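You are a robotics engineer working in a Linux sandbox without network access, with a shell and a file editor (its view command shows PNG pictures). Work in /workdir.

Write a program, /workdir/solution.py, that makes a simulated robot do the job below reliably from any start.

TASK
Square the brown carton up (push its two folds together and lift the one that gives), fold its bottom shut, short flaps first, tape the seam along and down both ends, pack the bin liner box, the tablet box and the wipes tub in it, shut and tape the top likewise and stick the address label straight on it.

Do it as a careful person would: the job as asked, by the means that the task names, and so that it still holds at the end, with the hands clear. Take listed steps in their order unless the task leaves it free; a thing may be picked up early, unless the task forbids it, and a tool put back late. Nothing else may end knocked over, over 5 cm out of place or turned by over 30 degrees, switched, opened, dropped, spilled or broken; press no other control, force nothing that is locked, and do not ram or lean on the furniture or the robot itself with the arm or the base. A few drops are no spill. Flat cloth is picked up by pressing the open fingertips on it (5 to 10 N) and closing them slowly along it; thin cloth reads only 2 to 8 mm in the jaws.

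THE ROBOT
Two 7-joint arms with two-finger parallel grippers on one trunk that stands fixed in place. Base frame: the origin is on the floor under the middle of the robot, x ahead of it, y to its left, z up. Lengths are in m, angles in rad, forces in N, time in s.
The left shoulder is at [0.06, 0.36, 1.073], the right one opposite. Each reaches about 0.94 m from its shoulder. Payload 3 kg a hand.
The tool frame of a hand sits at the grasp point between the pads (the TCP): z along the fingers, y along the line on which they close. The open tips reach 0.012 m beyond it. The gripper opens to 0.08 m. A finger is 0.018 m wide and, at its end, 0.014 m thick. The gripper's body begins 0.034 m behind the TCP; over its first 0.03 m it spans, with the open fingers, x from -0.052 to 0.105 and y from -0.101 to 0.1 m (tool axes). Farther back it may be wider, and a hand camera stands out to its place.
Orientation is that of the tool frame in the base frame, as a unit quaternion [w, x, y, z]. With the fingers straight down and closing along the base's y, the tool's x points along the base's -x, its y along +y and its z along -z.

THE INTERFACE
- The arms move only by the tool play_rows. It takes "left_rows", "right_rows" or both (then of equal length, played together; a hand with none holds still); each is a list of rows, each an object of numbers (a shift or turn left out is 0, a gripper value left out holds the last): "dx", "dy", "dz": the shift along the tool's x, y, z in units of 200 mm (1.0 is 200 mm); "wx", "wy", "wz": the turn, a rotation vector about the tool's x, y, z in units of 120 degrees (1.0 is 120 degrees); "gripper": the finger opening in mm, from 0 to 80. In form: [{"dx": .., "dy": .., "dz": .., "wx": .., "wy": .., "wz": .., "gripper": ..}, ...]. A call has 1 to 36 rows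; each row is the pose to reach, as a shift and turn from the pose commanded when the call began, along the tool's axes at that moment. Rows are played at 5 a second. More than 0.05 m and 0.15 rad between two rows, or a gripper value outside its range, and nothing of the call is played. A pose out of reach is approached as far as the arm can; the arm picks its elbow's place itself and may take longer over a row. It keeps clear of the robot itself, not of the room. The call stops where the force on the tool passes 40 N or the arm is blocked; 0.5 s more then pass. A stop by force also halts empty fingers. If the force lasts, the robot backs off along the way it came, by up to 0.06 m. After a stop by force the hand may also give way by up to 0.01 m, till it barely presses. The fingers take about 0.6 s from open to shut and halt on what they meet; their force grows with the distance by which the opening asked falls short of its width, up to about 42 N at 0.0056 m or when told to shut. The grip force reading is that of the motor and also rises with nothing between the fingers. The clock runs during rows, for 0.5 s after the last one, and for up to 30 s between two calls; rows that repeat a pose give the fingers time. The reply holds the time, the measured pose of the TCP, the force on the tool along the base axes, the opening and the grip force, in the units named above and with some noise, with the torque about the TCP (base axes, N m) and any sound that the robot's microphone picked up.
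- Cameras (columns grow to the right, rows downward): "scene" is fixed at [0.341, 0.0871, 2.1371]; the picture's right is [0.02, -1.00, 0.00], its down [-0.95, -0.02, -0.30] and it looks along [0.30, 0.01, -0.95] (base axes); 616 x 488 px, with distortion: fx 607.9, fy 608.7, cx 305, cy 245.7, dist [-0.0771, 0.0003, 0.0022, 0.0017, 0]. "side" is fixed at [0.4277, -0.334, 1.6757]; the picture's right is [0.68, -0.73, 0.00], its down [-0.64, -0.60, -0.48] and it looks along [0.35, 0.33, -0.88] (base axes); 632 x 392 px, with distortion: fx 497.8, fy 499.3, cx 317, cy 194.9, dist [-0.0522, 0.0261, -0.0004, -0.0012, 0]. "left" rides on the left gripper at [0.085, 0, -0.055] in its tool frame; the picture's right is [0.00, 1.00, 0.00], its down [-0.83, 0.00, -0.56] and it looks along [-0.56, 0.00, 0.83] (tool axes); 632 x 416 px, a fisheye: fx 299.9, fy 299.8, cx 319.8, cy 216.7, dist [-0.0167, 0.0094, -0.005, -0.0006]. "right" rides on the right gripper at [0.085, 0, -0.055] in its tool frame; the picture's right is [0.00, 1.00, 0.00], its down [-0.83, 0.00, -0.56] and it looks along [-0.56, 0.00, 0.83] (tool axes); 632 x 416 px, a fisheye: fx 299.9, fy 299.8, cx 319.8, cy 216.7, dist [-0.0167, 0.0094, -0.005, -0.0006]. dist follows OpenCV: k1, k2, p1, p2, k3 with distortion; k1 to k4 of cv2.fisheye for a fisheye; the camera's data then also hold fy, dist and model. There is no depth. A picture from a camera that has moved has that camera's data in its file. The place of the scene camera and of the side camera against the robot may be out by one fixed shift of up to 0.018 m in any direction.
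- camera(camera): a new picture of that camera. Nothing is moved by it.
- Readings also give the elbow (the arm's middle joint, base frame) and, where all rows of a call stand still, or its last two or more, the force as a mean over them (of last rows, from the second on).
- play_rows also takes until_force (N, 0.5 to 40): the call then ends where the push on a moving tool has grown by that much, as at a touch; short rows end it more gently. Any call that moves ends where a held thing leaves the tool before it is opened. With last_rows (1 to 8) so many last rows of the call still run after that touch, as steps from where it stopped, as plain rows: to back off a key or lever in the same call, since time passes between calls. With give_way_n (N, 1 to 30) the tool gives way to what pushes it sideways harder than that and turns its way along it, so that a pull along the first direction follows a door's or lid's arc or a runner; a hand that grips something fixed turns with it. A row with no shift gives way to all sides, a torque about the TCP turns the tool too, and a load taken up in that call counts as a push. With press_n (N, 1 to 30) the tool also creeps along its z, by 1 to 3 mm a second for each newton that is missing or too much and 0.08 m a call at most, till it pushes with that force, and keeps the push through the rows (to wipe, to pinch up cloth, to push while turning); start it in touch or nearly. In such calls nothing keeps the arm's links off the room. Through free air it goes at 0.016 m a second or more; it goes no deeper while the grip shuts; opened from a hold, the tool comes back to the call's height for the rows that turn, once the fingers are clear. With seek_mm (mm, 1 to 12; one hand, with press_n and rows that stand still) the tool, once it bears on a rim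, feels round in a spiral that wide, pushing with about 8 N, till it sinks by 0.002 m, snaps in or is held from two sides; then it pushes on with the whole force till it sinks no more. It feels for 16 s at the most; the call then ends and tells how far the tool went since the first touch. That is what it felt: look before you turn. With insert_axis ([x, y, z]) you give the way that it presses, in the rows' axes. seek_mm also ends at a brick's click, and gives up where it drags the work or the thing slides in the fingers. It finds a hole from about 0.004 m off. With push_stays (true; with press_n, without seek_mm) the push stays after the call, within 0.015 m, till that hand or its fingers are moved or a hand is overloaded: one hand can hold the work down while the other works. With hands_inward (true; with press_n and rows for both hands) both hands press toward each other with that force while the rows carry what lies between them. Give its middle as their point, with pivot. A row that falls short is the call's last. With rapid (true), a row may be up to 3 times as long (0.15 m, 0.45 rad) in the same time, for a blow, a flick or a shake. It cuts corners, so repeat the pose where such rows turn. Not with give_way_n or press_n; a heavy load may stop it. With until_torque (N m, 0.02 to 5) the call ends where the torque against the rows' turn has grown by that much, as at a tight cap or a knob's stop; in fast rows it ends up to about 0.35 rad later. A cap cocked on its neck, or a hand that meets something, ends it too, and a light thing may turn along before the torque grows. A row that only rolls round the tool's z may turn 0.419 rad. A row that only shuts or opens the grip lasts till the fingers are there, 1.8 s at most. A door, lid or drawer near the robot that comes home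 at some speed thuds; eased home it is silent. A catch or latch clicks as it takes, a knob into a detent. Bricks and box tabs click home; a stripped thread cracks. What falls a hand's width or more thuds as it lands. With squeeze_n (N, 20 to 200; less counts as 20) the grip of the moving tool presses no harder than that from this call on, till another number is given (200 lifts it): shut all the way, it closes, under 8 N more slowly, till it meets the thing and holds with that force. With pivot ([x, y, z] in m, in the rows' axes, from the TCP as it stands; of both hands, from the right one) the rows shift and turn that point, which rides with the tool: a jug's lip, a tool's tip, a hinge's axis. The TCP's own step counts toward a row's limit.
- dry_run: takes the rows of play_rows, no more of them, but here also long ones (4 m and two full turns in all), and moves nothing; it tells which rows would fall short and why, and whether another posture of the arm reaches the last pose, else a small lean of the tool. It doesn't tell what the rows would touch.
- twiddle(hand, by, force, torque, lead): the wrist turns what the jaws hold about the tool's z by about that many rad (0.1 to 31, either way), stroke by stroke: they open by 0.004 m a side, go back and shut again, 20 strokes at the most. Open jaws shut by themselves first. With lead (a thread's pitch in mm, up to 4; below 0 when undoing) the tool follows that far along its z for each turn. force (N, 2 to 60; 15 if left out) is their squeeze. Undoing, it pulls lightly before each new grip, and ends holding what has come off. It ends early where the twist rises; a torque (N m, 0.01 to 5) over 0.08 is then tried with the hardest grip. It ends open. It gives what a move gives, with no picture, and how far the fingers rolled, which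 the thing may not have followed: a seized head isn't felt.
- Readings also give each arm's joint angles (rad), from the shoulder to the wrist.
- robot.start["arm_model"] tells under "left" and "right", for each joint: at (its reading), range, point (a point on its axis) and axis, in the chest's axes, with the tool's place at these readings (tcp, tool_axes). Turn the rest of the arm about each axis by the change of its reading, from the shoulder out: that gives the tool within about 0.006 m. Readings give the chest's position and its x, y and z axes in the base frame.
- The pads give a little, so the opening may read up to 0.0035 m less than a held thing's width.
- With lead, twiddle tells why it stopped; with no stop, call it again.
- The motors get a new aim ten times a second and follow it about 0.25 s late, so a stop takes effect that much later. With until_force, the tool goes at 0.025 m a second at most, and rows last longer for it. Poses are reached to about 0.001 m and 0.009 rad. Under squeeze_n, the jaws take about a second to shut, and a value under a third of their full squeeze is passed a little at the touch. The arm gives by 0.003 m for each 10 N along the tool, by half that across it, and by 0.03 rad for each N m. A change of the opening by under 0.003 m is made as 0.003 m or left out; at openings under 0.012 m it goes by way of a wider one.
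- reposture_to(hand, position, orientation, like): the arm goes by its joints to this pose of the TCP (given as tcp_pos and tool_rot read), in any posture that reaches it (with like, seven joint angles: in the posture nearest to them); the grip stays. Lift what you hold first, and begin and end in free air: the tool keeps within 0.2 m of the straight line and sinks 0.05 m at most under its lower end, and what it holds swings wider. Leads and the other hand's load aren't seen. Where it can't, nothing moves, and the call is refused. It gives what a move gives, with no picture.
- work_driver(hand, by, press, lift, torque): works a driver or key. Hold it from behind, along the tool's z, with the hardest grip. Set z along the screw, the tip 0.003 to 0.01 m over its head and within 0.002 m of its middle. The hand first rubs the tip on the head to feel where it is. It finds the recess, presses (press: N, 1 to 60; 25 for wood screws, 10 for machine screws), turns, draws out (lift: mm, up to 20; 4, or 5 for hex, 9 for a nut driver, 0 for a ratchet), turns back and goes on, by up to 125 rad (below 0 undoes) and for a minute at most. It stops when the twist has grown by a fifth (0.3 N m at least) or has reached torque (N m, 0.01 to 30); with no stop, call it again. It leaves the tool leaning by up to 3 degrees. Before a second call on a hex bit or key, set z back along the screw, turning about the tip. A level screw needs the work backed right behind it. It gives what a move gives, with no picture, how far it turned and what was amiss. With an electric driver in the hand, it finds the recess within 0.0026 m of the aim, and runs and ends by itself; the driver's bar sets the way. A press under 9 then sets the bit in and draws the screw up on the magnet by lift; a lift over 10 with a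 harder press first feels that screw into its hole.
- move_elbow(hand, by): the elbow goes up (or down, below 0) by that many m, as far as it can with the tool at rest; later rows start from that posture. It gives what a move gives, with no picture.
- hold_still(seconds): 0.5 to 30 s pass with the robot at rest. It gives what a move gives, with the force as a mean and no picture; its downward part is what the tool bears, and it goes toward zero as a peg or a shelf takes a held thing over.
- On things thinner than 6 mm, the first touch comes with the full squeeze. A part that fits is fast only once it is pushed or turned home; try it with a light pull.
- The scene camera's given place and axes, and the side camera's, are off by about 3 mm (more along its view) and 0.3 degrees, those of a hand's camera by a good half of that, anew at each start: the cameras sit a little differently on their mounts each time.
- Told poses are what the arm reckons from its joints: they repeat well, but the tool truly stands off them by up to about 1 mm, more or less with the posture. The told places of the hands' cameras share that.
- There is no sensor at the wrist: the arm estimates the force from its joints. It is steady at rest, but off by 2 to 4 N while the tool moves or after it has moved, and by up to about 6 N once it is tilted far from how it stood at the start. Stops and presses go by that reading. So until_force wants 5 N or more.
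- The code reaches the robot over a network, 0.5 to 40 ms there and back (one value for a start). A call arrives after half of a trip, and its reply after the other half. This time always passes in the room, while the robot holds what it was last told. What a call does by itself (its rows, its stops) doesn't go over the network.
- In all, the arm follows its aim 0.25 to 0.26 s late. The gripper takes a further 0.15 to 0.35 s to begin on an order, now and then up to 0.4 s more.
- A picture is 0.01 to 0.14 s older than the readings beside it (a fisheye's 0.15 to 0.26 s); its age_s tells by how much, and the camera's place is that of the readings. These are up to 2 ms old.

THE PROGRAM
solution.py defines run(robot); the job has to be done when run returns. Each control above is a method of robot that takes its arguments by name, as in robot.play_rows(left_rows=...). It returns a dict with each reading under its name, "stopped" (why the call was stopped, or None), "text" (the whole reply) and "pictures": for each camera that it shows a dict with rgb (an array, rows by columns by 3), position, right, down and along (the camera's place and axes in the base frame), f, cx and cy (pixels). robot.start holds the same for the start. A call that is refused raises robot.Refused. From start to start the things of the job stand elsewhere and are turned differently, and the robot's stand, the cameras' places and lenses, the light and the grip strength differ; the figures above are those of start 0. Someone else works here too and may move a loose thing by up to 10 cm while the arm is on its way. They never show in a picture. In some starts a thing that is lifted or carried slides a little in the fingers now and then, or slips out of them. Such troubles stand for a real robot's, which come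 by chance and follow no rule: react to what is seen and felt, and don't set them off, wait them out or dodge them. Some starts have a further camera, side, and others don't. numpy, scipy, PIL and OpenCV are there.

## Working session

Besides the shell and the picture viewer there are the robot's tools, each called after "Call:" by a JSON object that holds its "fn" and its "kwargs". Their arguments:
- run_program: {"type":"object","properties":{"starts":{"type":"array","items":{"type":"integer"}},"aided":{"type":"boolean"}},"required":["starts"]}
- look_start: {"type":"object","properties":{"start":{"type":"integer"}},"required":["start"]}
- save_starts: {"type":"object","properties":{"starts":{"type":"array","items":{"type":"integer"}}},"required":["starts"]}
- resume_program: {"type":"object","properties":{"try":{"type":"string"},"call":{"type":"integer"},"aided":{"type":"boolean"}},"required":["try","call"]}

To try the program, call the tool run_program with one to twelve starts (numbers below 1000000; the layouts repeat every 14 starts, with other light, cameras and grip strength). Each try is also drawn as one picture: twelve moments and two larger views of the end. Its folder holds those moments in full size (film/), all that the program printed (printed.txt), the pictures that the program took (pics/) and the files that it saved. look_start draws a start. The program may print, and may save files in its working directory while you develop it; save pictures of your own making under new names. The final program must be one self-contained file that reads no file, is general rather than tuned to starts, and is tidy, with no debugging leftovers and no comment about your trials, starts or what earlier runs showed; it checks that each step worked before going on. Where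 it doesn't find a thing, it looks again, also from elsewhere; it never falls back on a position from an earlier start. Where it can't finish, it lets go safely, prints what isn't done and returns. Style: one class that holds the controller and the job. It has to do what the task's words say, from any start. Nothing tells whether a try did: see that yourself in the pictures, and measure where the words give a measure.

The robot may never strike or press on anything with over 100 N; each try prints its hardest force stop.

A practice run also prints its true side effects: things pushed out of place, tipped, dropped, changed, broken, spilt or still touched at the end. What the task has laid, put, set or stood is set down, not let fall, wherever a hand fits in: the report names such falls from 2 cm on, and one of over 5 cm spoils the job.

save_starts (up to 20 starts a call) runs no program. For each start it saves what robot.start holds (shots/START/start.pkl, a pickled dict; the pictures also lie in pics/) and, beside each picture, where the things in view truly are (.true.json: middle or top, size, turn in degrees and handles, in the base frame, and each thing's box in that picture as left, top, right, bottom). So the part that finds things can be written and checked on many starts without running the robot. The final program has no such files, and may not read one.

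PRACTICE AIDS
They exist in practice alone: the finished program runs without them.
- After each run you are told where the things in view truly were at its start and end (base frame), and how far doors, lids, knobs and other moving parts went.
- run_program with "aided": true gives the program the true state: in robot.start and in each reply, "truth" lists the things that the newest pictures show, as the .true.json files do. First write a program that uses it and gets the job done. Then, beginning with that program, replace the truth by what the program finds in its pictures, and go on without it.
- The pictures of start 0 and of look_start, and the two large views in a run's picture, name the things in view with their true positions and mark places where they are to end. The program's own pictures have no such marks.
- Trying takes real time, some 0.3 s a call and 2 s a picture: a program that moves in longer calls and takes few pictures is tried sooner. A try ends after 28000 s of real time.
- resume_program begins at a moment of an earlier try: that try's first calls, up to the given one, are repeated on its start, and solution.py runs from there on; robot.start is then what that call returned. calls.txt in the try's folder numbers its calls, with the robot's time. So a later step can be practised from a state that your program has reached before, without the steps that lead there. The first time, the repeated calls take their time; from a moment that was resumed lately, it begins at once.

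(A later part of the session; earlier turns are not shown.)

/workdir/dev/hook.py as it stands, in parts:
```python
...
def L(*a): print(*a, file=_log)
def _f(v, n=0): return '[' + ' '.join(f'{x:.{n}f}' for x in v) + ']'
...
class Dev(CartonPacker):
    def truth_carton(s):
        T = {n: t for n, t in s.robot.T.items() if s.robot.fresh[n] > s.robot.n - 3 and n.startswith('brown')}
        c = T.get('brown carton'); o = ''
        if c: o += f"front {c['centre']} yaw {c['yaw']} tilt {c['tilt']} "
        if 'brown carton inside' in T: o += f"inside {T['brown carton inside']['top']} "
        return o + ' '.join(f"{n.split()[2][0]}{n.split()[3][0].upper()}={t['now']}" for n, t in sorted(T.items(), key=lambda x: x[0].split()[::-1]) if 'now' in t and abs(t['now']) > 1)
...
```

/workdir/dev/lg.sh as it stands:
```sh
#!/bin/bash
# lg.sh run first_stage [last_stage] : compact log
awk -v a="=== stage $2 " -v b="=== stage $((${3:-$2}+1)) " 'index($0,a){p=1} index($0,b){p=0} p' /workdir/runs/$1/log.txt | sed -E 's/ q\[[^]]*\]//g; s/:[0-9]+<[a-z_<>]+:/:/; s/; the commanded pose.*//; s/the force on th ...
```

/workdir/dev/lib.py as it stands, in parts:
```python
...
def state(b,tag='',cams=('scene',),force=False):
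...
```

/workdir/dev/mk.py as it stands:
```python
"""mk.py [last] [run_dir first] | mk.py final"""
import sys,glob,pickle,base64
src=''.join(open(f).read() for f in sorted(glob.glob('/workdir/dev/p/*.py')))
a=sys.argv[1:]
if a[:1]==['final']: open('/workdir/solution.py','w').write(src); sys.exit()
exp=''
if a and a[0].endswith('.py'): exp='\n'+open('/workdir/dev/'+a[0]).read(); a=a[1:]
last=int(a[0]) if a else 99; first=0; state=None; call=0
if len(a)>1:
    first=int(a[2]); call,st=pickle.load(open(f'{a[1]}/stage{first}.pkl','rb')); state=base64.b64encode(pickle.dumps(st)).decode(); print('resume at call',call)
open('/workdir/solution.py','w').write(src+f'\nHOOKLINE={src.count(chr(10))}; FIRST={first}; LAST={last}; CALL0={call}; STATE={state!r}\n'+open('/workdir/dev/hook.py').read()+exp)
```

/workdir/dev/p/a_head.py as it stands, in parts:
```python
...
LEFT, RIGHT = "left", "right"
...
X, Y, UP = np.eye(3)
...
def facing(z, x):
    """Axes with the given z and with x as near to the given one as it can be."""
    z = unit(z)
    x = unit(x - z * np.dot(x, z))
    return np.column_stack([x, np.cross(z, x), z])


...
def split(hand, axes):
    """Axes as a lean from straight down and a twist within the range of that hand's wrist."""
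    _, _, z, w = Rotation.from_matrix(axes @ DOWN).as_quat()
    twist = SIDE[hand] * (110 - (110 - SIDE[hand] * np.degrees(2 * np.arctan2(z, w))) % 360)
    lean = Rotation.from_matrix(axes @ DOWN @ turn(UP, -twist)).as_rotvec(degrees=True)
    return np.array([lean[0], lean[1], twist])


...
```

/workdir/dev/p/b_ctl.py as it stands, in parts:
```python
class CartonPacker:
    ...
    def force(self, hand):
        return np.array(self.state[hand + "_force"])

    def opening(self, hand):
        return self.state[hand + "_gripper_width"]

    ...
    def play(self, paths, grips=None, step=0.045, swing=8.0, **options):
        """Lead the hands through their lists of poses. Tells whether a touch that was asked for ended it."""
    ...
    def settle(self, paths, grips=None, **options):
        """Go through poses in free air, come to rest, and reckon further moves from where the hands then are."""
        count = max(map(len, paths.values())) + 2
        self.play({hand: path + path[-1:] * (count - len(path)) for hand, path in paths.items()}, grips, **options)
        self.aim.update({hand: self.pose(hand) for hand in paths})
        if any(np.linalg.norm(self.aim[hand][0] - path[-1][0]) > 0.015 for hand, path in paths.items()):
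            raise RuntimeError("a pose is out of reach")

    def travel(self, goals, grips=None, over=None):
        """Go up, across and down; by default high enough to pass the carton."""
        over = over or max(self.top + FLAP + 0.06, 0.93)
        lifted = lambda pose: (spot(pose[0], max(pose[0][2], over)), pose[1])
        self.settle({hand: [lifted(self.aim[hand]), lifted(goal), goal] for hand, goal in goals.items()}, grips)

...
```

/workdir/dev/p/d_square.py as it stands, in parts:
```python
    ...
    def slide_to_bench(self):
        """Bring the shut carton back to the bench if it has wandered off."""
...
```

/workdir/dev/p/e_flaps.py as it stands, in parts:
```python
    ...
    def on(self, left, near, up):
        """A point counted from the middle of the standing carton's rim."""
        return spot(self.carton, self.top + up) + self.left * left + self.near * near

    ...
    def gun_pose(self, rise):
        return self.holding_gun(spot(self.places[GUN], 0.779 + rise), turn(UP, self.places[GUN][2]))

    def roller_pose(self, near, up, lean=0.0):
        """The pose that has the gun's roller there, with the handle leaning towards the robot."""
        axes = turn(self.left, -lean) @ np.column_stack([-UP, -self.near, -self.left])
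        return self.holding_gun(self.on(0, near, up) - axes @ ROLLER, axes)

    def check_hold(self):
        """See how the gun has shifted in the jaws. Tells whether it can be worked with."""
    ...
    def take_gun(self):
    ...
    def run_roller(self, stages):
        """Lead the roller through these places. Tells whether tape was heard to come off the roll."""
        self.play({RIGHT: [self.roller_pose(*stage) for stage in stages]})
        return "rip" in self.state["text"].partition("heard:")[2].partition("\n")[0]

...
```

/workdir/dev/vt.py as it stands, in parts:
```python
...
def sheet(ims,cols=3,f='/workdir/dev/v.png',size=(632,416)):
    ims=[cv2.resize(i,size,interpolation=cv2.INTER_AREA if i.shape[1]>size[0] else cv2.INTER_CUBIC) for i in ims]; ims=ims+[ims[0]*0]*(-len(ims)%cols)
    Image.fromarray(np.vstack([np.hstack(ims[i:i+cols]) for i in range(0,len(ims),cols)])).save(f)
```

```bash
cd /workdir; for r in 43 45 46; do echo "== $r"; grep -B9 -A3 -m1 "left the tool" runs/056_start$r/log.txt | grep -v " pic " | sed -E 's/ q\[[^]]*\]//g; s/:[0-9]+<[a-z_<>]+:/:/' | cut -c1-200; done; echo; grep -h "HOLD\|left the tool\|heard" runs/056_start44/log.txt runs/056_start45/log.txt | cut -c1-130
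```

```text
== 43
123 t327 jaws:1041  |r [715 -411 780] F[0.9 -0.5 1.8] w22.0 g28 T[-0.05 0.03 0.02]
124 t329 take_gun:1071  |r [716 -411 810] F[1.2 2.1 -2.7] w22.0 g28 T[-0.30 0.28 0.22]
125 t331 take_gun:1071  |r [716 -413 1030] F[0.5 0.9 -2.2] w22.0 g28 T[-0.15 0.28 0.12]
126 t339 lay_strip:1117  |r [836 -91 1161] F[-0.9 3.5 -4.4] w22.0 g28 T[0.00 -0.05 -0.25]
127 t340 lay_strip:1117  |r [836 -91 1161] F[-0.2 3.2 -4.0] w22.0 g28 T[-0.02 0.00 -0.25]
   HOLD True [58.0 1.0 0.0] sc 1.00
129 t343 lay_strip:1117  |r [833 -89 1059] F[-1.0 3.8 1.5] w0.0 g20 T[-0.10 -0.13 -0.17]
     >> heard: thud
     >> stopped in row 9 (right hand): the held thing left the tool; the commanded pose is now the measured one
!!! TROUBLE the arm was stopped: stopped in row 9 (right hand): the held thing left the tool; the commanded pose is now the measured one
130 t344 jaws:474  |l [583 -96 947] F[0.4 0.7 7.1] w52.2 g0 T[-0.05 0.24 -0.08]
131 t345 jaws:474  |r [833 -89 1060] F[-1.1 2.7 2.2] w16.0 g0 T[-0.17 -0.16 -0.22]
== 45
230 t579 travel:1035  |r [796 -456 920] F[-0.6 -0.1 1.1] w79.4 g0 T[-0.16 0.11 0.12]
   SPOT tape gun True [ 0.7523 -0.489  35.1638] sc 1.00 err [1.3 0.0] 0.2 z0.779 tilt 0
232 t581 take_gun:1071  |r [800 -456 840] F[-0.7 -0.6 0.7] w36.5 g0 T[-0.23 -0.04 -0.01]
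233 t584 take_gun:1071  |r [800 -456 780] F[1.0 0.3 2.1] w36.5 g0 T[-0.28 0.16 -0.05]
234 t585 jaws:1041  |r [800 -456 780] F[0.1 0.7 1.2] w21.9 g23 T[-0.10 0.16 0.06]
235 t587 take_gun:1071  |r [800 -456 809] F[1.6 -0.3 -3.9] w21.9 g23 T[-0.41 0.35 0.05]
236 t589 take_gun:1071  |r [799 -456 993] F[-0.8 -0.7 -0.1] w0.0 g17 T[-0.13 -0.01 0.13]
     >> heard: thud
     >> stopped in row 7 (right hand): the held thing left the tool; the commanded pose is now the measured one
!!! TROUBLE the arm was stopped: stopped in row 7 (right hand): the held thing left the tool; the commanded pose is now the measured one
237 t590 jaws:474  |l [587 -60 941] F[2.4 -0.2 2.3] w52.4 g0 T[0.00 0.23 -0.07]
238 t591 jaws:474  |r [799 -456 993] F[-0.8 -0.7 0.1] w15.9 g0 T[-0.14 -0.01 0.13]
== 46
156 t404 run_roller:1086  |r [604 -38 1120] F[4.1 -1.2 3.3] w22.0 g24 T[0.45 0.20 0.41]
     >> heard: snap
157 t408 run_roller:1087  |r [435 -40 1066] F[2.4 -2.4 2.3] w22.0 g24 T[0.24 -0.40 0.53]
158 t412 run_roller:1090  |r [367 -41 934] F[-2.3 -2.6 -3.8] w22.0 g24 T[0.29 0.48 0.43]
159 t414 run_roller:1091  |r [447 -41 1037] F[-0.7 -0.9 -5.8] w22.0 g24 T[0.08 0.40 0.31]
160 t416 run_roller:1092  |r [403 -41 1036] F[3.1 -0.8 -5.3] w22.0 g24 T[0.40 0.21 0.32]
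161 t417 lay_strip:1117  |l [640 46 997] F[-1.5 -1.8 -1.2] w0.0 g18 T[0.01 0.01 0.00]
162 t424 put_gun_back:1094  |r [714 -357 1000] F[-0.6 -0.1 0.6] w0.0 g18 T[0.13 0.07 -0.11]
     >> heard: thud, thud
     >> stopped in row 31 (right hand): the held thing left the tool; the commanded pose is now the measured one
!!! TROUBLE the arm was stopped: stopped in row 31 (right hand): the held thing left the tool; the commanded pose is now the measured one
163 t425 jaws:474  |l [640 46 997] F[-2.4 -0.4 -0.1] w16.1 g0 T[-0.16 -0.05 -0.02]
164 t426 jaws:474  |r [714 -358 999] F[-0.8 -0.2 1.5] w16.1 g0 T[0.06 0.06 -0.08]

   HOLD True [58.0 1.1 -3.6] sc 0.99
     >> heard: rip
     >> heard: rip, rip, rip, rip
     >> heard: rip, rip, rip
     >> heard: rip
     >> heard: rip, rip
     >> heard: snap
   HOLD True [58.0 3.7 -5.1] sc 0.98
     >> stopped in row 4 (left hand): the held thing left the tool; the commanded pose is now the measured one
!!! TROUBLE the arm was stopped: stopped in row 4 (left hand): the held thing left the tool; the commanded pose is now the measure
   HOLD False [58.0 1.0 0.0] sc 0.76
   HOLD False [58.0 1.0 0.0] sc 0.48
   HOLD True [58.0 2.0 -0.5] sc 1.00
     >> heard: rip
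     >> heard: snap, rip, rip, rip
     >> heard: rip, rip, rip, rip
     >> heard: rip, rip, snap, rip
     >> heard: snap
   HOLD True [53.4 3.6 -2.1] sc 0.97
   HOLD True [58.0 0.4 -1.0] sc 0.99
     >> heard: rip
     >> heard: snap, rip
     >> heard: rip, rip, rip
     >> heard: rip
     >> heard: rip, rip
     >> heard: snap
   HOLD True [58.0 1.3 -2.0] sc 0.97
   HOLD True [58.0 0.5 -1.3] sc 1.00
     >> heard: rip
     >> heard: snap, rip, rip
     >> heard: rip, rip, rip
     >> heard: rip
     >> heard: rip, rip
     >> heard: snap
   HOLD True [60.4 0.5 -2.5] sc 0.97
     >> heard: thud
     >> stopped in row 7 (right hand): the held thing left the tool; the commanded pose is now the measured one
!!! TROUBLE the arm was stopped: stopped in row 7 (right hand): the held thing left the tool; the commanded pose is now the measur
```

```bash
cd /workdir/dev; python3 - <<'EOF'
from vt import *
ims=[]
for r in (43,44,45,46):
    fs=sorted(glob.glob(f'/workdir/runs/056_start{r}/film/*')); print([f.split('/')[-1] for f in fs][-3:])
    ims.append(np.array(Image.open(f'/workdir/runs/056_start{r}/film.png').convert('RGB'))[600:1000,60:580])
sheet(ims,2,size=(650,500))
EOF
cd ..; for r in 43 45 46; do echo == $r; awk '/TROUBLE/{p=1} p' runs/056_start$r/log.txt | grep "SPOT\|TROUBLE\|reach" | cut -c1-200 | head -8; done; grep -c . runs/056_start45/log.txt; grep "TAPED\|HOLD\|heard\|TROUBLE" runs/056_start45/log.txt | cut -c1-100
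```

```text
['09_290s.png', '10_326s.png', '11_381s.png']
['09_673s.png', '10_938s.png', '11_1094s.png']
['09_424s.png', '10_528s.png', '11_629s.png']
['09_352s.png', '10_440s.png', '11_493s.png']
== 43
!!! TROUBLE the arm was stopped: stopped in row 9 (right hand): the held thing left the tool; the commanded pose is now the measured one
   SPOT tape gun False [ 0.6587 -0.421  10.2577] sc 0.00 err [-177.3 -331.0] -70.7 z1.218 tilt 91
   SPOT tape gun True [ 1.0028 -0.0957 15.8866] sc 0.94 err [166.8 -5.7] -65.1 z1.218 tilt 91
     >> right hand out of reach, approached as far as the arm can: row 8 (row 8: the arm is stretched; short by 0.041 m and 0.017 rad)
!!! TROUBLE a pose is out of reach
     >> right hand out of reach, approached as far as the arm can: row 2 (row 2: the arm is stretched; short by 0.011 m and 0.0 rad)
     >> left hand out of reach, approached as far as the arm can: row 1 (row 1: the arm would meet the other arm; short by 0.022 m and 0.0 rad)
     >> left hand out of reach, approached as far as the arm can: row 1 (row 1: the arm would meet the other arm; short by 0.043 m and 0.0 rad)
== 45
!!! TROUBLE the arm was stopped: stopped in row 7 (right hand): the held thing left the tool; the commanded pose is now the measured one
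   SPOT tape gun True [ 0.7987 -0.5327 46.1124] sc 0.92 err [1.7 0.3] 2.1 z0.779 tilt 0
     >> right hand out of reach, approached as far as the arm can: row 6 (row 6: the arm is stretched; short by 0.011 m and 0.035 rad)
!!! TROUBLE a pose is out of reach
     >> right hand out of reach, approached as far as the arm can: row 1 (row 1: the arm is stretched; short by 0.006 m and 0.0 rad)
     >> right hand out of reach, approached as far as the arm can: row 15 (row 15: the arm is stretched; short by 0.015 m and 0.035 rad)
!!! TROUBLE a pose is out of reach
     >> right hand out of reach, approached as far as the arm can: row 2 (row 2: the arm is stretched; short by 0.009 m and 0.0 rad)
== 46
!!! TROUBLE the arm was stopped: stopped in row 31 (right hand): the held thing left the tool; the commanded pose is now the measured one
   SPOT tape gun False [ 0.6553 -0.3509 -6.6148] sc 0.24 err [37.3 234.1] -78.6 z0.782 tilt 90
   SPOT tape gun False [ 0.6553 -0.3509 -6.6148] sc 0.38 err [37.3 234.1] -78.6 z0.782 tilt 90
   SPOT tape gun False [ 0.6553 -0.3509 -6.6148] sc 0.43 err [37.3 234.1] -78.6 z0.782 tilt 90
   SPOT tape gun False [ 0.6553 -0.3509 -6.6148] sc 0.50 err [37.3 234.1] -78.6 z0.782 tilt 90
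   SPOT tape gun False [ 0.6553 -0.3509 -6.6148] sc 0.34 err [37.3 234.1] -78.6 z0.782 tilt 90
!!! TROUBLE not found: tape gun
   SPOT tape gun False [ 0.6553 -0.3509 -6.6148] sc 0.37 err [37.3 234.1] -78.6 z0.782 tilt 90
374
   HOLD True [58.0 0.4 -1.0] sc 0.99
     >> heard: rip
     >> heard: snap, rip
     >> heard: rip, rip, rip
     >> heard: rip
     >> heard: rip, rip
     >> heard: snap
   HOLD True [58.0 1.3 -2.0] sc 0.97
   TAPED True [0.45 0.86 0.84 0.41]
   TAPED True [0.44 0.69 0.70 0.40]
   TAPED False [0.50 0.50 0.50 0.14]
   HOLD True [58.0 0.5 -1.3] sc 1.00
     >> heard: rip
     >> heard: snap, rip, rip
     >> heard: rip, rip, rip
     >> heard: rip
     >> heard: rip, rip
     >> heard: snap
   HOLD True [60.4 0.5 -2.5] sc 0.97
   TAPED True [0.45 0.85 0.84 0.41]
   TAPED True [0.44 0.70 0.70 0.40]
   TAPED False [0.50 0.50 0.50 0.20]
     >> heard: thud
!!! TROUBLE the arm was stopped: stopped in row 7 (right hand): the held thing left the tool; the co
!!! TROUBLE a pose is out of reach
!!! TROUBLE a pose is out of reach
```

View /workdir/dev/v.png

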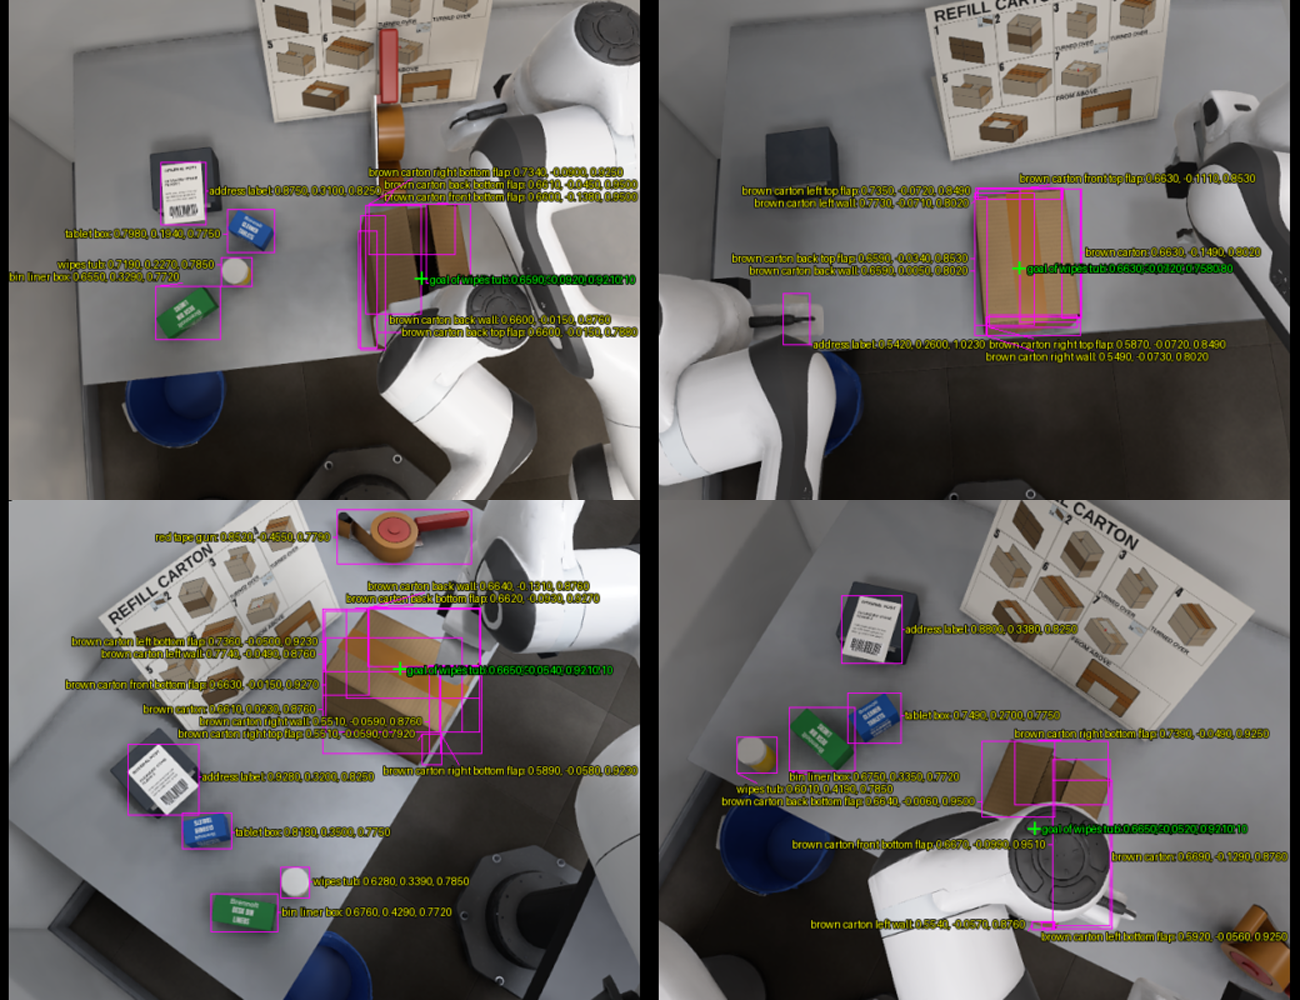

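```bash
cd /workdir/runs; for d in 04[5-9]* 05*; do [ -f $d/log.txt ] && echo "$d stages $(grep -o '=== stage [0-9]*' $d/log.txt | awk '{print $3}' | sed -n '1p;$p' | tr '\n' ' ') gunpicks $(grep -c 'jaws.*<take_gun.*w2[12]' $d/log.txt) goods $(grep -c 'jaws.*<pick.*w4' $d/log.txt) left: $(grep -c '>>.*left the tool' $d/log.txt)"; done; grep -B7 -A14 -m1 "left the tool" 056_start44/log.txt | grep -v " pic " | sed -E 's/ q\[[^]]*\]//g; s/ T\[[^]]*\]//g; s/:[0-9]+<[a-z_<>]+:/:/' | cut -c1-150
```

```text
046_start28 stages 0 7  gunpicks 1 goods 0 left: 0
046_start30 stages 0 7  gunpicks 1 goods 0 left: 0
046_start31 stages 0 2  gunpicks 0 goods 0 left: 0
046_start33 stages 0 7  gunpicks 1 goods 1 left: 0
046_start35 stages 0 7  gunpicks 1 goods 1 left: 0
046_start41 stages 0 7  gunpicks 1 goods 2 left: 0
047_start28 stages 0 14  gunpicks 2 goods 3 left: 0
047_start30 stages 0 10  gunpicks 1 goods 2 left: 0
047_start31 stages 0 6  gunpicks 0 goods 0 left: 0
047_start33 stages 0 2  gunpicks 0 goods 1 left: 0
048_start28 stages 0 5  gunpicks 0 goods 0 left: 0
048_start30 stages 0 5  gunpicks 0 goods 0 left: 0
048_start31 stages 0 5  gunpicks 0 goods 0 left: 0
048_start33 stages 0 5  gunpicks 0 goods 1 left: 0
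049_start33 stages 0 12  gunpicks 1 goods 3 left: 0
049_start34 stages 0 16  gunpicks 2 goods 2 left: 0
049_start36 stages 0 8  gunpicks 3 goods 1 left: 0
050_start33 stages 0 8  gunpicks 3 goods 1 left: 0
050_start35 stages 0 15  gunpicks 2 goods 5 left: 1
050_start36 stages 0 8  gunpicks 3 goods 1 left: 0
051_start33 stages  gunpicks 0 goods 0 left: 0
052_start33 stages  gunpicks 0 goods 0 left: 0
053_start42 stages 0 7  gunpicks 0 goods 0 left: 0
053_start43 stages 0 7  gunpicks 0 goods 0 left: 0
053_start44 stages 0 7  gunpicks 0 goods 0 left: 0
053_start45 stages 0 6  gunpicks 0 goods 0 left: 0
054_start42 stages 6 17  gunpicks 2 goods 3 left: 0
055_start42 stages  gunpicks 1 goods 0 left: 0
056_start43 stages 0 8  gunpicks 1 goods 0 left: 1
056_start44 stages 0 16  gunpicks 3 goods 5 left: 1
056_start45 stages 0 8  gunpicks 3 goods 0 left: 1
056_start46 stages 0 8  gunpicks 1 goods 2 left: 1
234 t593 travel:646  |l [689 244 863] F[0.2 1.5 0.6] w80.0 g0
   SPOT tablet box True [ 0.6903  0.2428 89.6243] sc 1.00 err [1.3 -1.2] -0.4 z0.775 tilt 0
236 t594 pick:710  |l [690 244 838] F[0.7 0.5 0.2] w65.9 g0
237 t596 pick:710  |l [690 243 793] F[-0.2 0.9 1.5] w65.9 g0
238 t598 jaws:658  |l [690 243 794] F[-0.3 0.9 1.5] w42.0 g25
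239 t600 pick:710  |l [690 243 824] F[-0.5 1.4 0.0] w31.9 g0
     >> stopped in row 4 (left hand): the held thing left the tool; the commanded pose is now the measured one
!!! TROUBLE the arm was stopped: stopped in row 4 (left hand): the held thing left the tool; the commanded pose is now the measured one
240 t602 travel:681  |l [690 243 833] F[1.1 0.6 -0.3] w0.0 g20
241 t604 set_down:1219  |l [690 243 815] F[0.7 0.5 0.4] w0.0 g20
     >> stopped in row 9 (left hand): the force on the tool changed by as much as was asked; the commanded pose now lies on the row's line, as far alo
242 t606 jaws:474  |l [690 243 815] F[1.0 0.8 -0.2] w66.1 g0
243 t607 set_down:1219  |l [690 243 894] F[2.0 1.5 0.2] w66.1 g0
244 t608 jaws:474  |l [690 243 895] F[1.8 1.7 0.4] w80.0 g0
245 t609 jaws:474  |r [600 -420 1050] F[-0.8 0.0 -0.5] w80.0 g0
246 t611 attempt:1214  |l [690 219 939] F[0.8 1.4 -1.5] w80.0 g0 |r [600 -420 1101] F[-0.1 0.0 -0.4] w80.0 g0
247 t612 attempt:1214  |l [690 219 1080] F[1.6 0.8 -0.1] w80.0 g0 |r [600 -420 1100] F[-1.1 -0.2 -0.2] w80.0 g0
=== stage 12 packing the goods after call 247
248 t616 travel:523  |l [659 94 1012] F[1.1 1.8 0.3] w80.0 g0 |r [659 -246 1013] F[-1.3 -1.1 0.4] w80.0 g0
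```

```bash
cd /workdir; bash dev/lg.sh 056_start45 8 8 | cut -c1-150 | sed -n '13,26p'; echo; bash dev/lg.sh 056_start46 8 8 | cut -c1-150 | sed -n '13,30p'; echo;  bash dev/lg.sh 056_start44 16 16 | cut -c1-150 | sed -n '4,22p'
```

```text
150 t383 take_gun:1071  |r [796 -456 1030] F[0.7 0.0 -3.8] w21.9 g23 T[-0.52 0.40 0.07]
151 t390 lay_strip:1117  |r [766 -206 1172] F[-4.3 -6.8 -1.8] w21.9 g23 T[0.28 0.26 -0.03]
152 t392 lay_strip:1117  |r [839 -49 1160] F[-5.7 -6.5 -2.8] w21.9 g23 T[0.48 0.36 -0.44]
   HOLD True [58.0 0.4 -1.0] sc 0.99
154 t395 lay_strip:1117  |r [835 -50 1059] F[-3.3 -6.0 -2.1] w21.9 g23 T[0.34 0.19 -0.02]
155 t397 run_roller:1077  |r [813 -51 1060] F[-0.1 -5.7 -2.8] w22.1 g23 T[0.49 -0.47 -0.25]
     >> heard: rip
156 t402 run_roller:1079  |r [761 -52 1116] F[-3.8 -6.1 2.3] w21.9 g23 T[0.58 0.17 -0.14]
     >> heard: snap, rip
157 t403 lay_strip:1117  |l [584 -57 965] F[0.5 0.4 1.3] w35.6 g0 T[-0.03 0.14 -0.08]
158 t408 lay_strip:1117  |l [641 -2 952] F[-0.5 -0.6 3.1] w0.0 g19 T[0.27 -0.11 0.01]
159 t410 lay_strip:1117  |l [640 -1 943] F[-2.7 0.6 15.8] w0.0 g18 T[0.13 0.10 -0.02]
160 t414 run_roller:1086  |r [606 -57 1116] F[-3.7 -6.0 0.6] w21.9 g23 T[0.61 0.36 -0.08]
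     >> heard: rip, rip, rip

147 t376 take_gun:1071  |r [712 -357 1030] F[1.5 0.5 -3.5] w22.0 g25 T[-0.08 0.52 -0.04]
148 t384 lay_strip:1117  |r [833 -34 1159] F[2.1 -1.6 -4.5] w22.0 g24 T[0.27 -0.16 0.17]
   HOLD True [58.0 1.6 -7.1] sc 0.97
150 t386 lay_strip:1117  |r [835 -36 1059] F[3.9 0.4 -6.7] w22.0 g24 T[0.40 0.09 0.45]
151 t388 run_roller:1077  |r [811 -36 1061] F[7.2 0.2 -4.5] w22.4 g24 T[0.19 -0.58 0.20]
152 t393 run_roller:1079  |r [760 -36 1120] F[2.4 -0.5 1.2] w22.0 g24 T[0.55 0.21 0.19]
     >> heard: rip
153 t394 lay_strip:1117  |l [582 -38 964] F[-0.9 -1.8 -0.2] w36.0 g0 T[0.24 -0.12 -0.13]
154 t399 lay_strip:1117  |l [640 17 952] F[-2.3 0.8 0.4] w0.0 g18 T[-0.19 0.10 0.08]
155 t400 lay_strip:1117  |l [640 16 942] F[-3.8 -0.2 12.4] w0.0 g18 T[-0.22 0.15 0.11]
156 t404 run_roller:1086  |r [604 -38 1120] F[4.1 -1.2 3.3] w22.0 g24 T[0.45 0.20 0.41]
     >> heard: snap
157 t408 run_roller:1087  |r [435 -40 1066] F[2.4 -2.4 2.3] w22.0 g24 T[0.24 -0.40 0.53]
158 t412 run_roller:1090  |r [367 -41 934] F[-2.3 -2.6 -3.8] w22.0 g24 T[0.29 0.48 0.43]
159 t414 run_roller:1091  |r [447 -41 1037] F[-0.7 -0.9 -5.8] w22.0 g24 T[0.08 0.40 0.31]
160 t416 run_roller:1092  |r [403 -41 1036] F[3.1 -0.8 -5.3] w22.0 g24 T[0.40 0.21 0.32]
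161 t417 lay_strip:1117  |l [640 46 997] F[-1.5 -1.8 -1.2] w0.0 g18 T[0.01 0.01 0.00]
162 t424 put_gun_back:1094  |r [714 -357 1000] F[-0.6 -0.1 0.6] w0.0 g18 T[0.13 0.07 -0.11]

   TRUE front [0.663, -0.149, 0.802] yaw -179.0 tilt 90 inside [0.663, -0.072, 0.758] bB=90.0 fB=90.0 lB=89.7 bT=90.3 fT=90.3 lT=90.0 rT=90.0 bW=91.3 
406 t1017 travel:1128  |l [734 313 960] F[0.9 1.4 0.2] w80.0 g0 T[0.07 0.11 -0.20]
   SPOT address label True [0.8539 0.3193 2.6115] sc 0.99 err [0.9 -0.7] -0.4 z0.825 tilt 0
408 t1023 travel:1134  |l [761 316 833] F[-1.7 0.0 1.6] w30.6 g0 T[-0.02 -0.05 -0.15]
409 t1025 take_label:1144  |l [801 317 841] F[-0.6 0.2 -0.5] w30.6 g0 T[0.08 -0.19 -0.07]
410 t1026 jaws:1136  |l [802 316 848] F[-0.2 1.2 8.7] w0.6 g25 T[-0.03 -0.56 -0.15]
411 t1030 take_label:1144  |l [801 316 941] F[-2.3 0.9 -1.1] w0.4 g24 T[0.14 -0.32 -0.23]
412 t1033 travel:1146  |l [625 -37 950] F[-0.7 0.9 0.3] w0.4 g24 T[0.01 -0.18 -0.27]
413 t1034 wait:1147 hold_still |l [625 -37 950] F[-0.7 0.9 0.2] w0.4 g24 T[0.01 -0.18 -0.26] |r [660 -243 1012] F[-0.1 0.8 1.9] w80.0 g0 T[-0.10 -0.16
414 t1038 stick_label:1219  |l [612 -36 894] F[-1.2 0.6 2.1] w0.4 g25 T[0.11 0.00 -0.05]
415 t1040 jaws:1150  |l [612 -36 894] F[-0.9 0.5 1.8] w14.3 g0 T[0.08 0.00 -0.03]
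416 t1042 stick_label:1219  |l [582 -37 914] F[0.4 0.8 0.7] w14.3 g0 T[0.01 0.06 -0.23]
417 t1044 travel:523  |l [660 97 1013] F[-0.5 1.5 0.1] w79.6 g0 T[-0.11 -0.04 0.01] |r [660 -243 1013] F[0.6 -0.6 0.7] w80.0 g0 T[0.10 0.02 -0.30]
   FIT ('[659.9 -72.6]', '[0.4 1.5 90.0 90.0 90.0 90.0]') sc 0.86
   TRUE front [0.663, -0.149, 0.802] yaw -179.0 tilt 90 inside [0.663, -0.072, 0.758] bB=90.0 fB=90.0 lB=89.7 bT=90.2 fT=90.2 lT=89.9 rT=89.9 bW=91.3 
   LABEL sc 0.19 {'name': 'address label', 'centre': [0.622, 0.083, 0.956], 'size': [0.076, 0.114, 0.0], 'yaw': -90.0, 'tilt': 88, 'foot_top_z': [0.89
!!! TROUBLE the label isn't on the carton
420 t1046 jaws:474  |l [660 97 1013] F[-0.4 1.4 0.0] w79.6 g0 T[-0.11 -0.04 0.01]
421 t1046 jaws:474  |r [660 -243 1013] F[0.6 -0.5 0.7] w80.0 g0 T[0.08 0.02 -0.30]
```

```bash
cd /workdir/dev
cat > x_wall.py <<'EOF'
def experiment(job):
    self = job
    job.slide_to_bench()
    def straddle(height):
        return self.on(0, 0.078, height + 0.012), facing(-UP, self.near)
    self.travel({LEFT: straddle(0.06), RIGHT: self.gun_pose(0.2)}, {LEFT: 0.036})
    self.play({LEFT: [straddle(-0.003)]}, step=0.01)
    self.take_gun()
    start = self.roller_pose(-0.14, 0.056)
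    self.settle({RIGHT: [(np.array([0.68, -0.36, 1.12]), self.aim[RIGHT][1]), (np.array([0.72, -0.3, 1.18]), start[1]), start]}, step=0.035)
    self.check_hold()
    def say(tag):
        L('WALL', tag, 'Ty %.2f' % (self.state['right_ft_torque'][1] - t0), 'F', _f(self.force(RIGHT) - f0, 1), 'w%.1f' % (self.opening(RIGHT) * 1000), self.state["text"].partition("heard:")[2].partition("\n")[0])
    for depth, tail in ((-0.116, 0.044), (-0.11, 0.044), (-0.104, 0.044)):
        self.settle({RIGHT: [self.roller_pose(-0.14, up - tail) for up in (0.08, 0)]}, step=0.02)
        t0, f0 = self.state['right_ft_torque'][1], self.force(RIGHT); say(f'--- {depth} {tail}')
        self.run_roller([(near, -tail) for near in np.r_[np.linspace(-0.134, depth, 6), depth, depth]]); say('touch')
        for a, b in ((0.005 - tail, -0.03), (-0.025, -0.011)):
            self.run_roller([(depth, up) for up in np.linspace(a, b, 4)]); say(f'up {b}')
        d = depth + 0.116
        for part in ([(-0.1175 + d * .7, -0.005), (-0.119 + d * .4, 0.002)], [(-0.119, 0.009), (-0.117, 0.015)], [(-0.112, 0.018), (-0.104, 0.018)], [(-0.102, 0.014), (-0.102, 0.012)], [(near, 0.012) for near in np.linspace(-0.098, -0.04, 8)]):
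            self.run_roller(part); say(str(part[-1]))
        self.robot.camera(camera=RIGHT); L('WALL', job.truth_carton())
        self.run_roller([(-0.04, 0.012, lean) for lean in np.linspace(0, -40, 8)]); say('cut')
        self.run_roller([(-0.04, 0.04, -30), (-0.08, 0.06, 0), (-0.14, 0.056, 0)]); say('back')
        self.check_hold()
EOF
python3 mk.py x_wall.py 8 ../runs/056_start45 8
```

```text
resume at call 138
```

```bash
cd /workdir; ls; ls dev; ls runs | tail -5; wc -l dev/p/*.py; cat dev/x_wall.py
```

```text
dev
pics
runs
shots
solution.py
start0
a.py
col.py
ctl.py
data
ds.py
e1.py
ed.py
fake.py
hook.py
kin.py
last.sh
lg.sh
lib.py
m.py
m0.png
m1.png
m2.png
mk.py
mk.sh
mont.py
p
t.py
t_hold.py
t_ik.py
t_pk.py
t_r.py
t_r2.py
t_tab.py
t_tub.py
top.py
u.py
v.png
vt.py
x_edge.py
x_edge2.py
x_snap.py
x_wall.py
055_start42
056_start43
056_start44
056_start45
056_start46
  396 dev/p/a_head.py
  206 dev/p/b_ctl.py
  134 dev/p/c_goods.py
  175 dev/p/d_square.py
  269 dev/p/e_flaps.py
   59 dev/p/z_run.py
 1239 total
def experiment(job):
    self = job
    job.slide_to_bench()
    def straddle(height):
        return self.on(0, 0.078, height + 0.012), facing(-UP, self.near)
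    self.travel({LEFT: straddle(0.06), RIGHT: self.gun_pose(0.2)}, {LEFT: 0.036})
    self.play({LEFT: [straddle(-0.003)]}, step=0.01)
    self.take_gun()
    start = self.roller_pose(-0.14, 0.056)
    self.settle({RIGHT: [(np.array([0.68, -0.36, 1.12]), self.aim[RIGHT][1]), (np.array([0.72, -0.3, 1.18]), start[1]), start]}, step=0.035)
    self.check_hold()
    def say(tag):
        L('WALL', tag, 'Ty %.2f' % (self.state['right_ft_torque'][1] - t0), 'F', _f(self.force(RIGHT) - f0, 1), 'w%.1f' % (self.opening(RIGHT) * 1000), self.state["text"].partition("heard:")[2].partition("\n")[0])
    for depth, tail in ((-0.116, 0.044), (-0.11, 0.044), (-0.104, 0.044)):
        self.settle({RIGHT: [self.roller_pose(-0.14, up - tail) for up in (0.08, 0)]}, step=0.02)
        t0, f0 = self.state['right_ft_torque'][1], self.force(RIGHT); say(f'--- {depth} {tail}')
        self.run_roller([(near, -tail) for near in np.r_[np.linspace(-0.134, depth, 6), depth, depth]]); say('touch')
        for a, b in ((0.005 - tail, -0.03), (-0.025, -0.011)):
            self.run_roller([(depth, up) for up in np.linspace(a, b, 4)]); say(f'up {b}')
        d = depth + 0.116
        for part in ([(-0.1175 + d * .7, -0.005), (-0.119 + d * .4, 0.002)], [(-0.119, 0.009), (-0.117, 0.015)], [(-0.112, 0.018), (-0.104, 0.018)], [(-0.102, 0.014), (-0.102, 0.012)], [(near, 0.012) for near in np.linspace(-0.098, -0.04, 8)]):
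            self.run_roller(part); say(str(part[-1]))
        self.robot.camera(camera=RIGHT); L('WALL', job.truth_carton())
        self.run_roller([(-0.04, 0.012, lean) for lean in np.linspace(0, -40, 8)]); say('cut')
        self.run_roller([(-0.04, 0.04, -30), (-0.08, 0.06, 0), (-0.14, 0.056, 0)]); say('back')
        self.check_hold()
```

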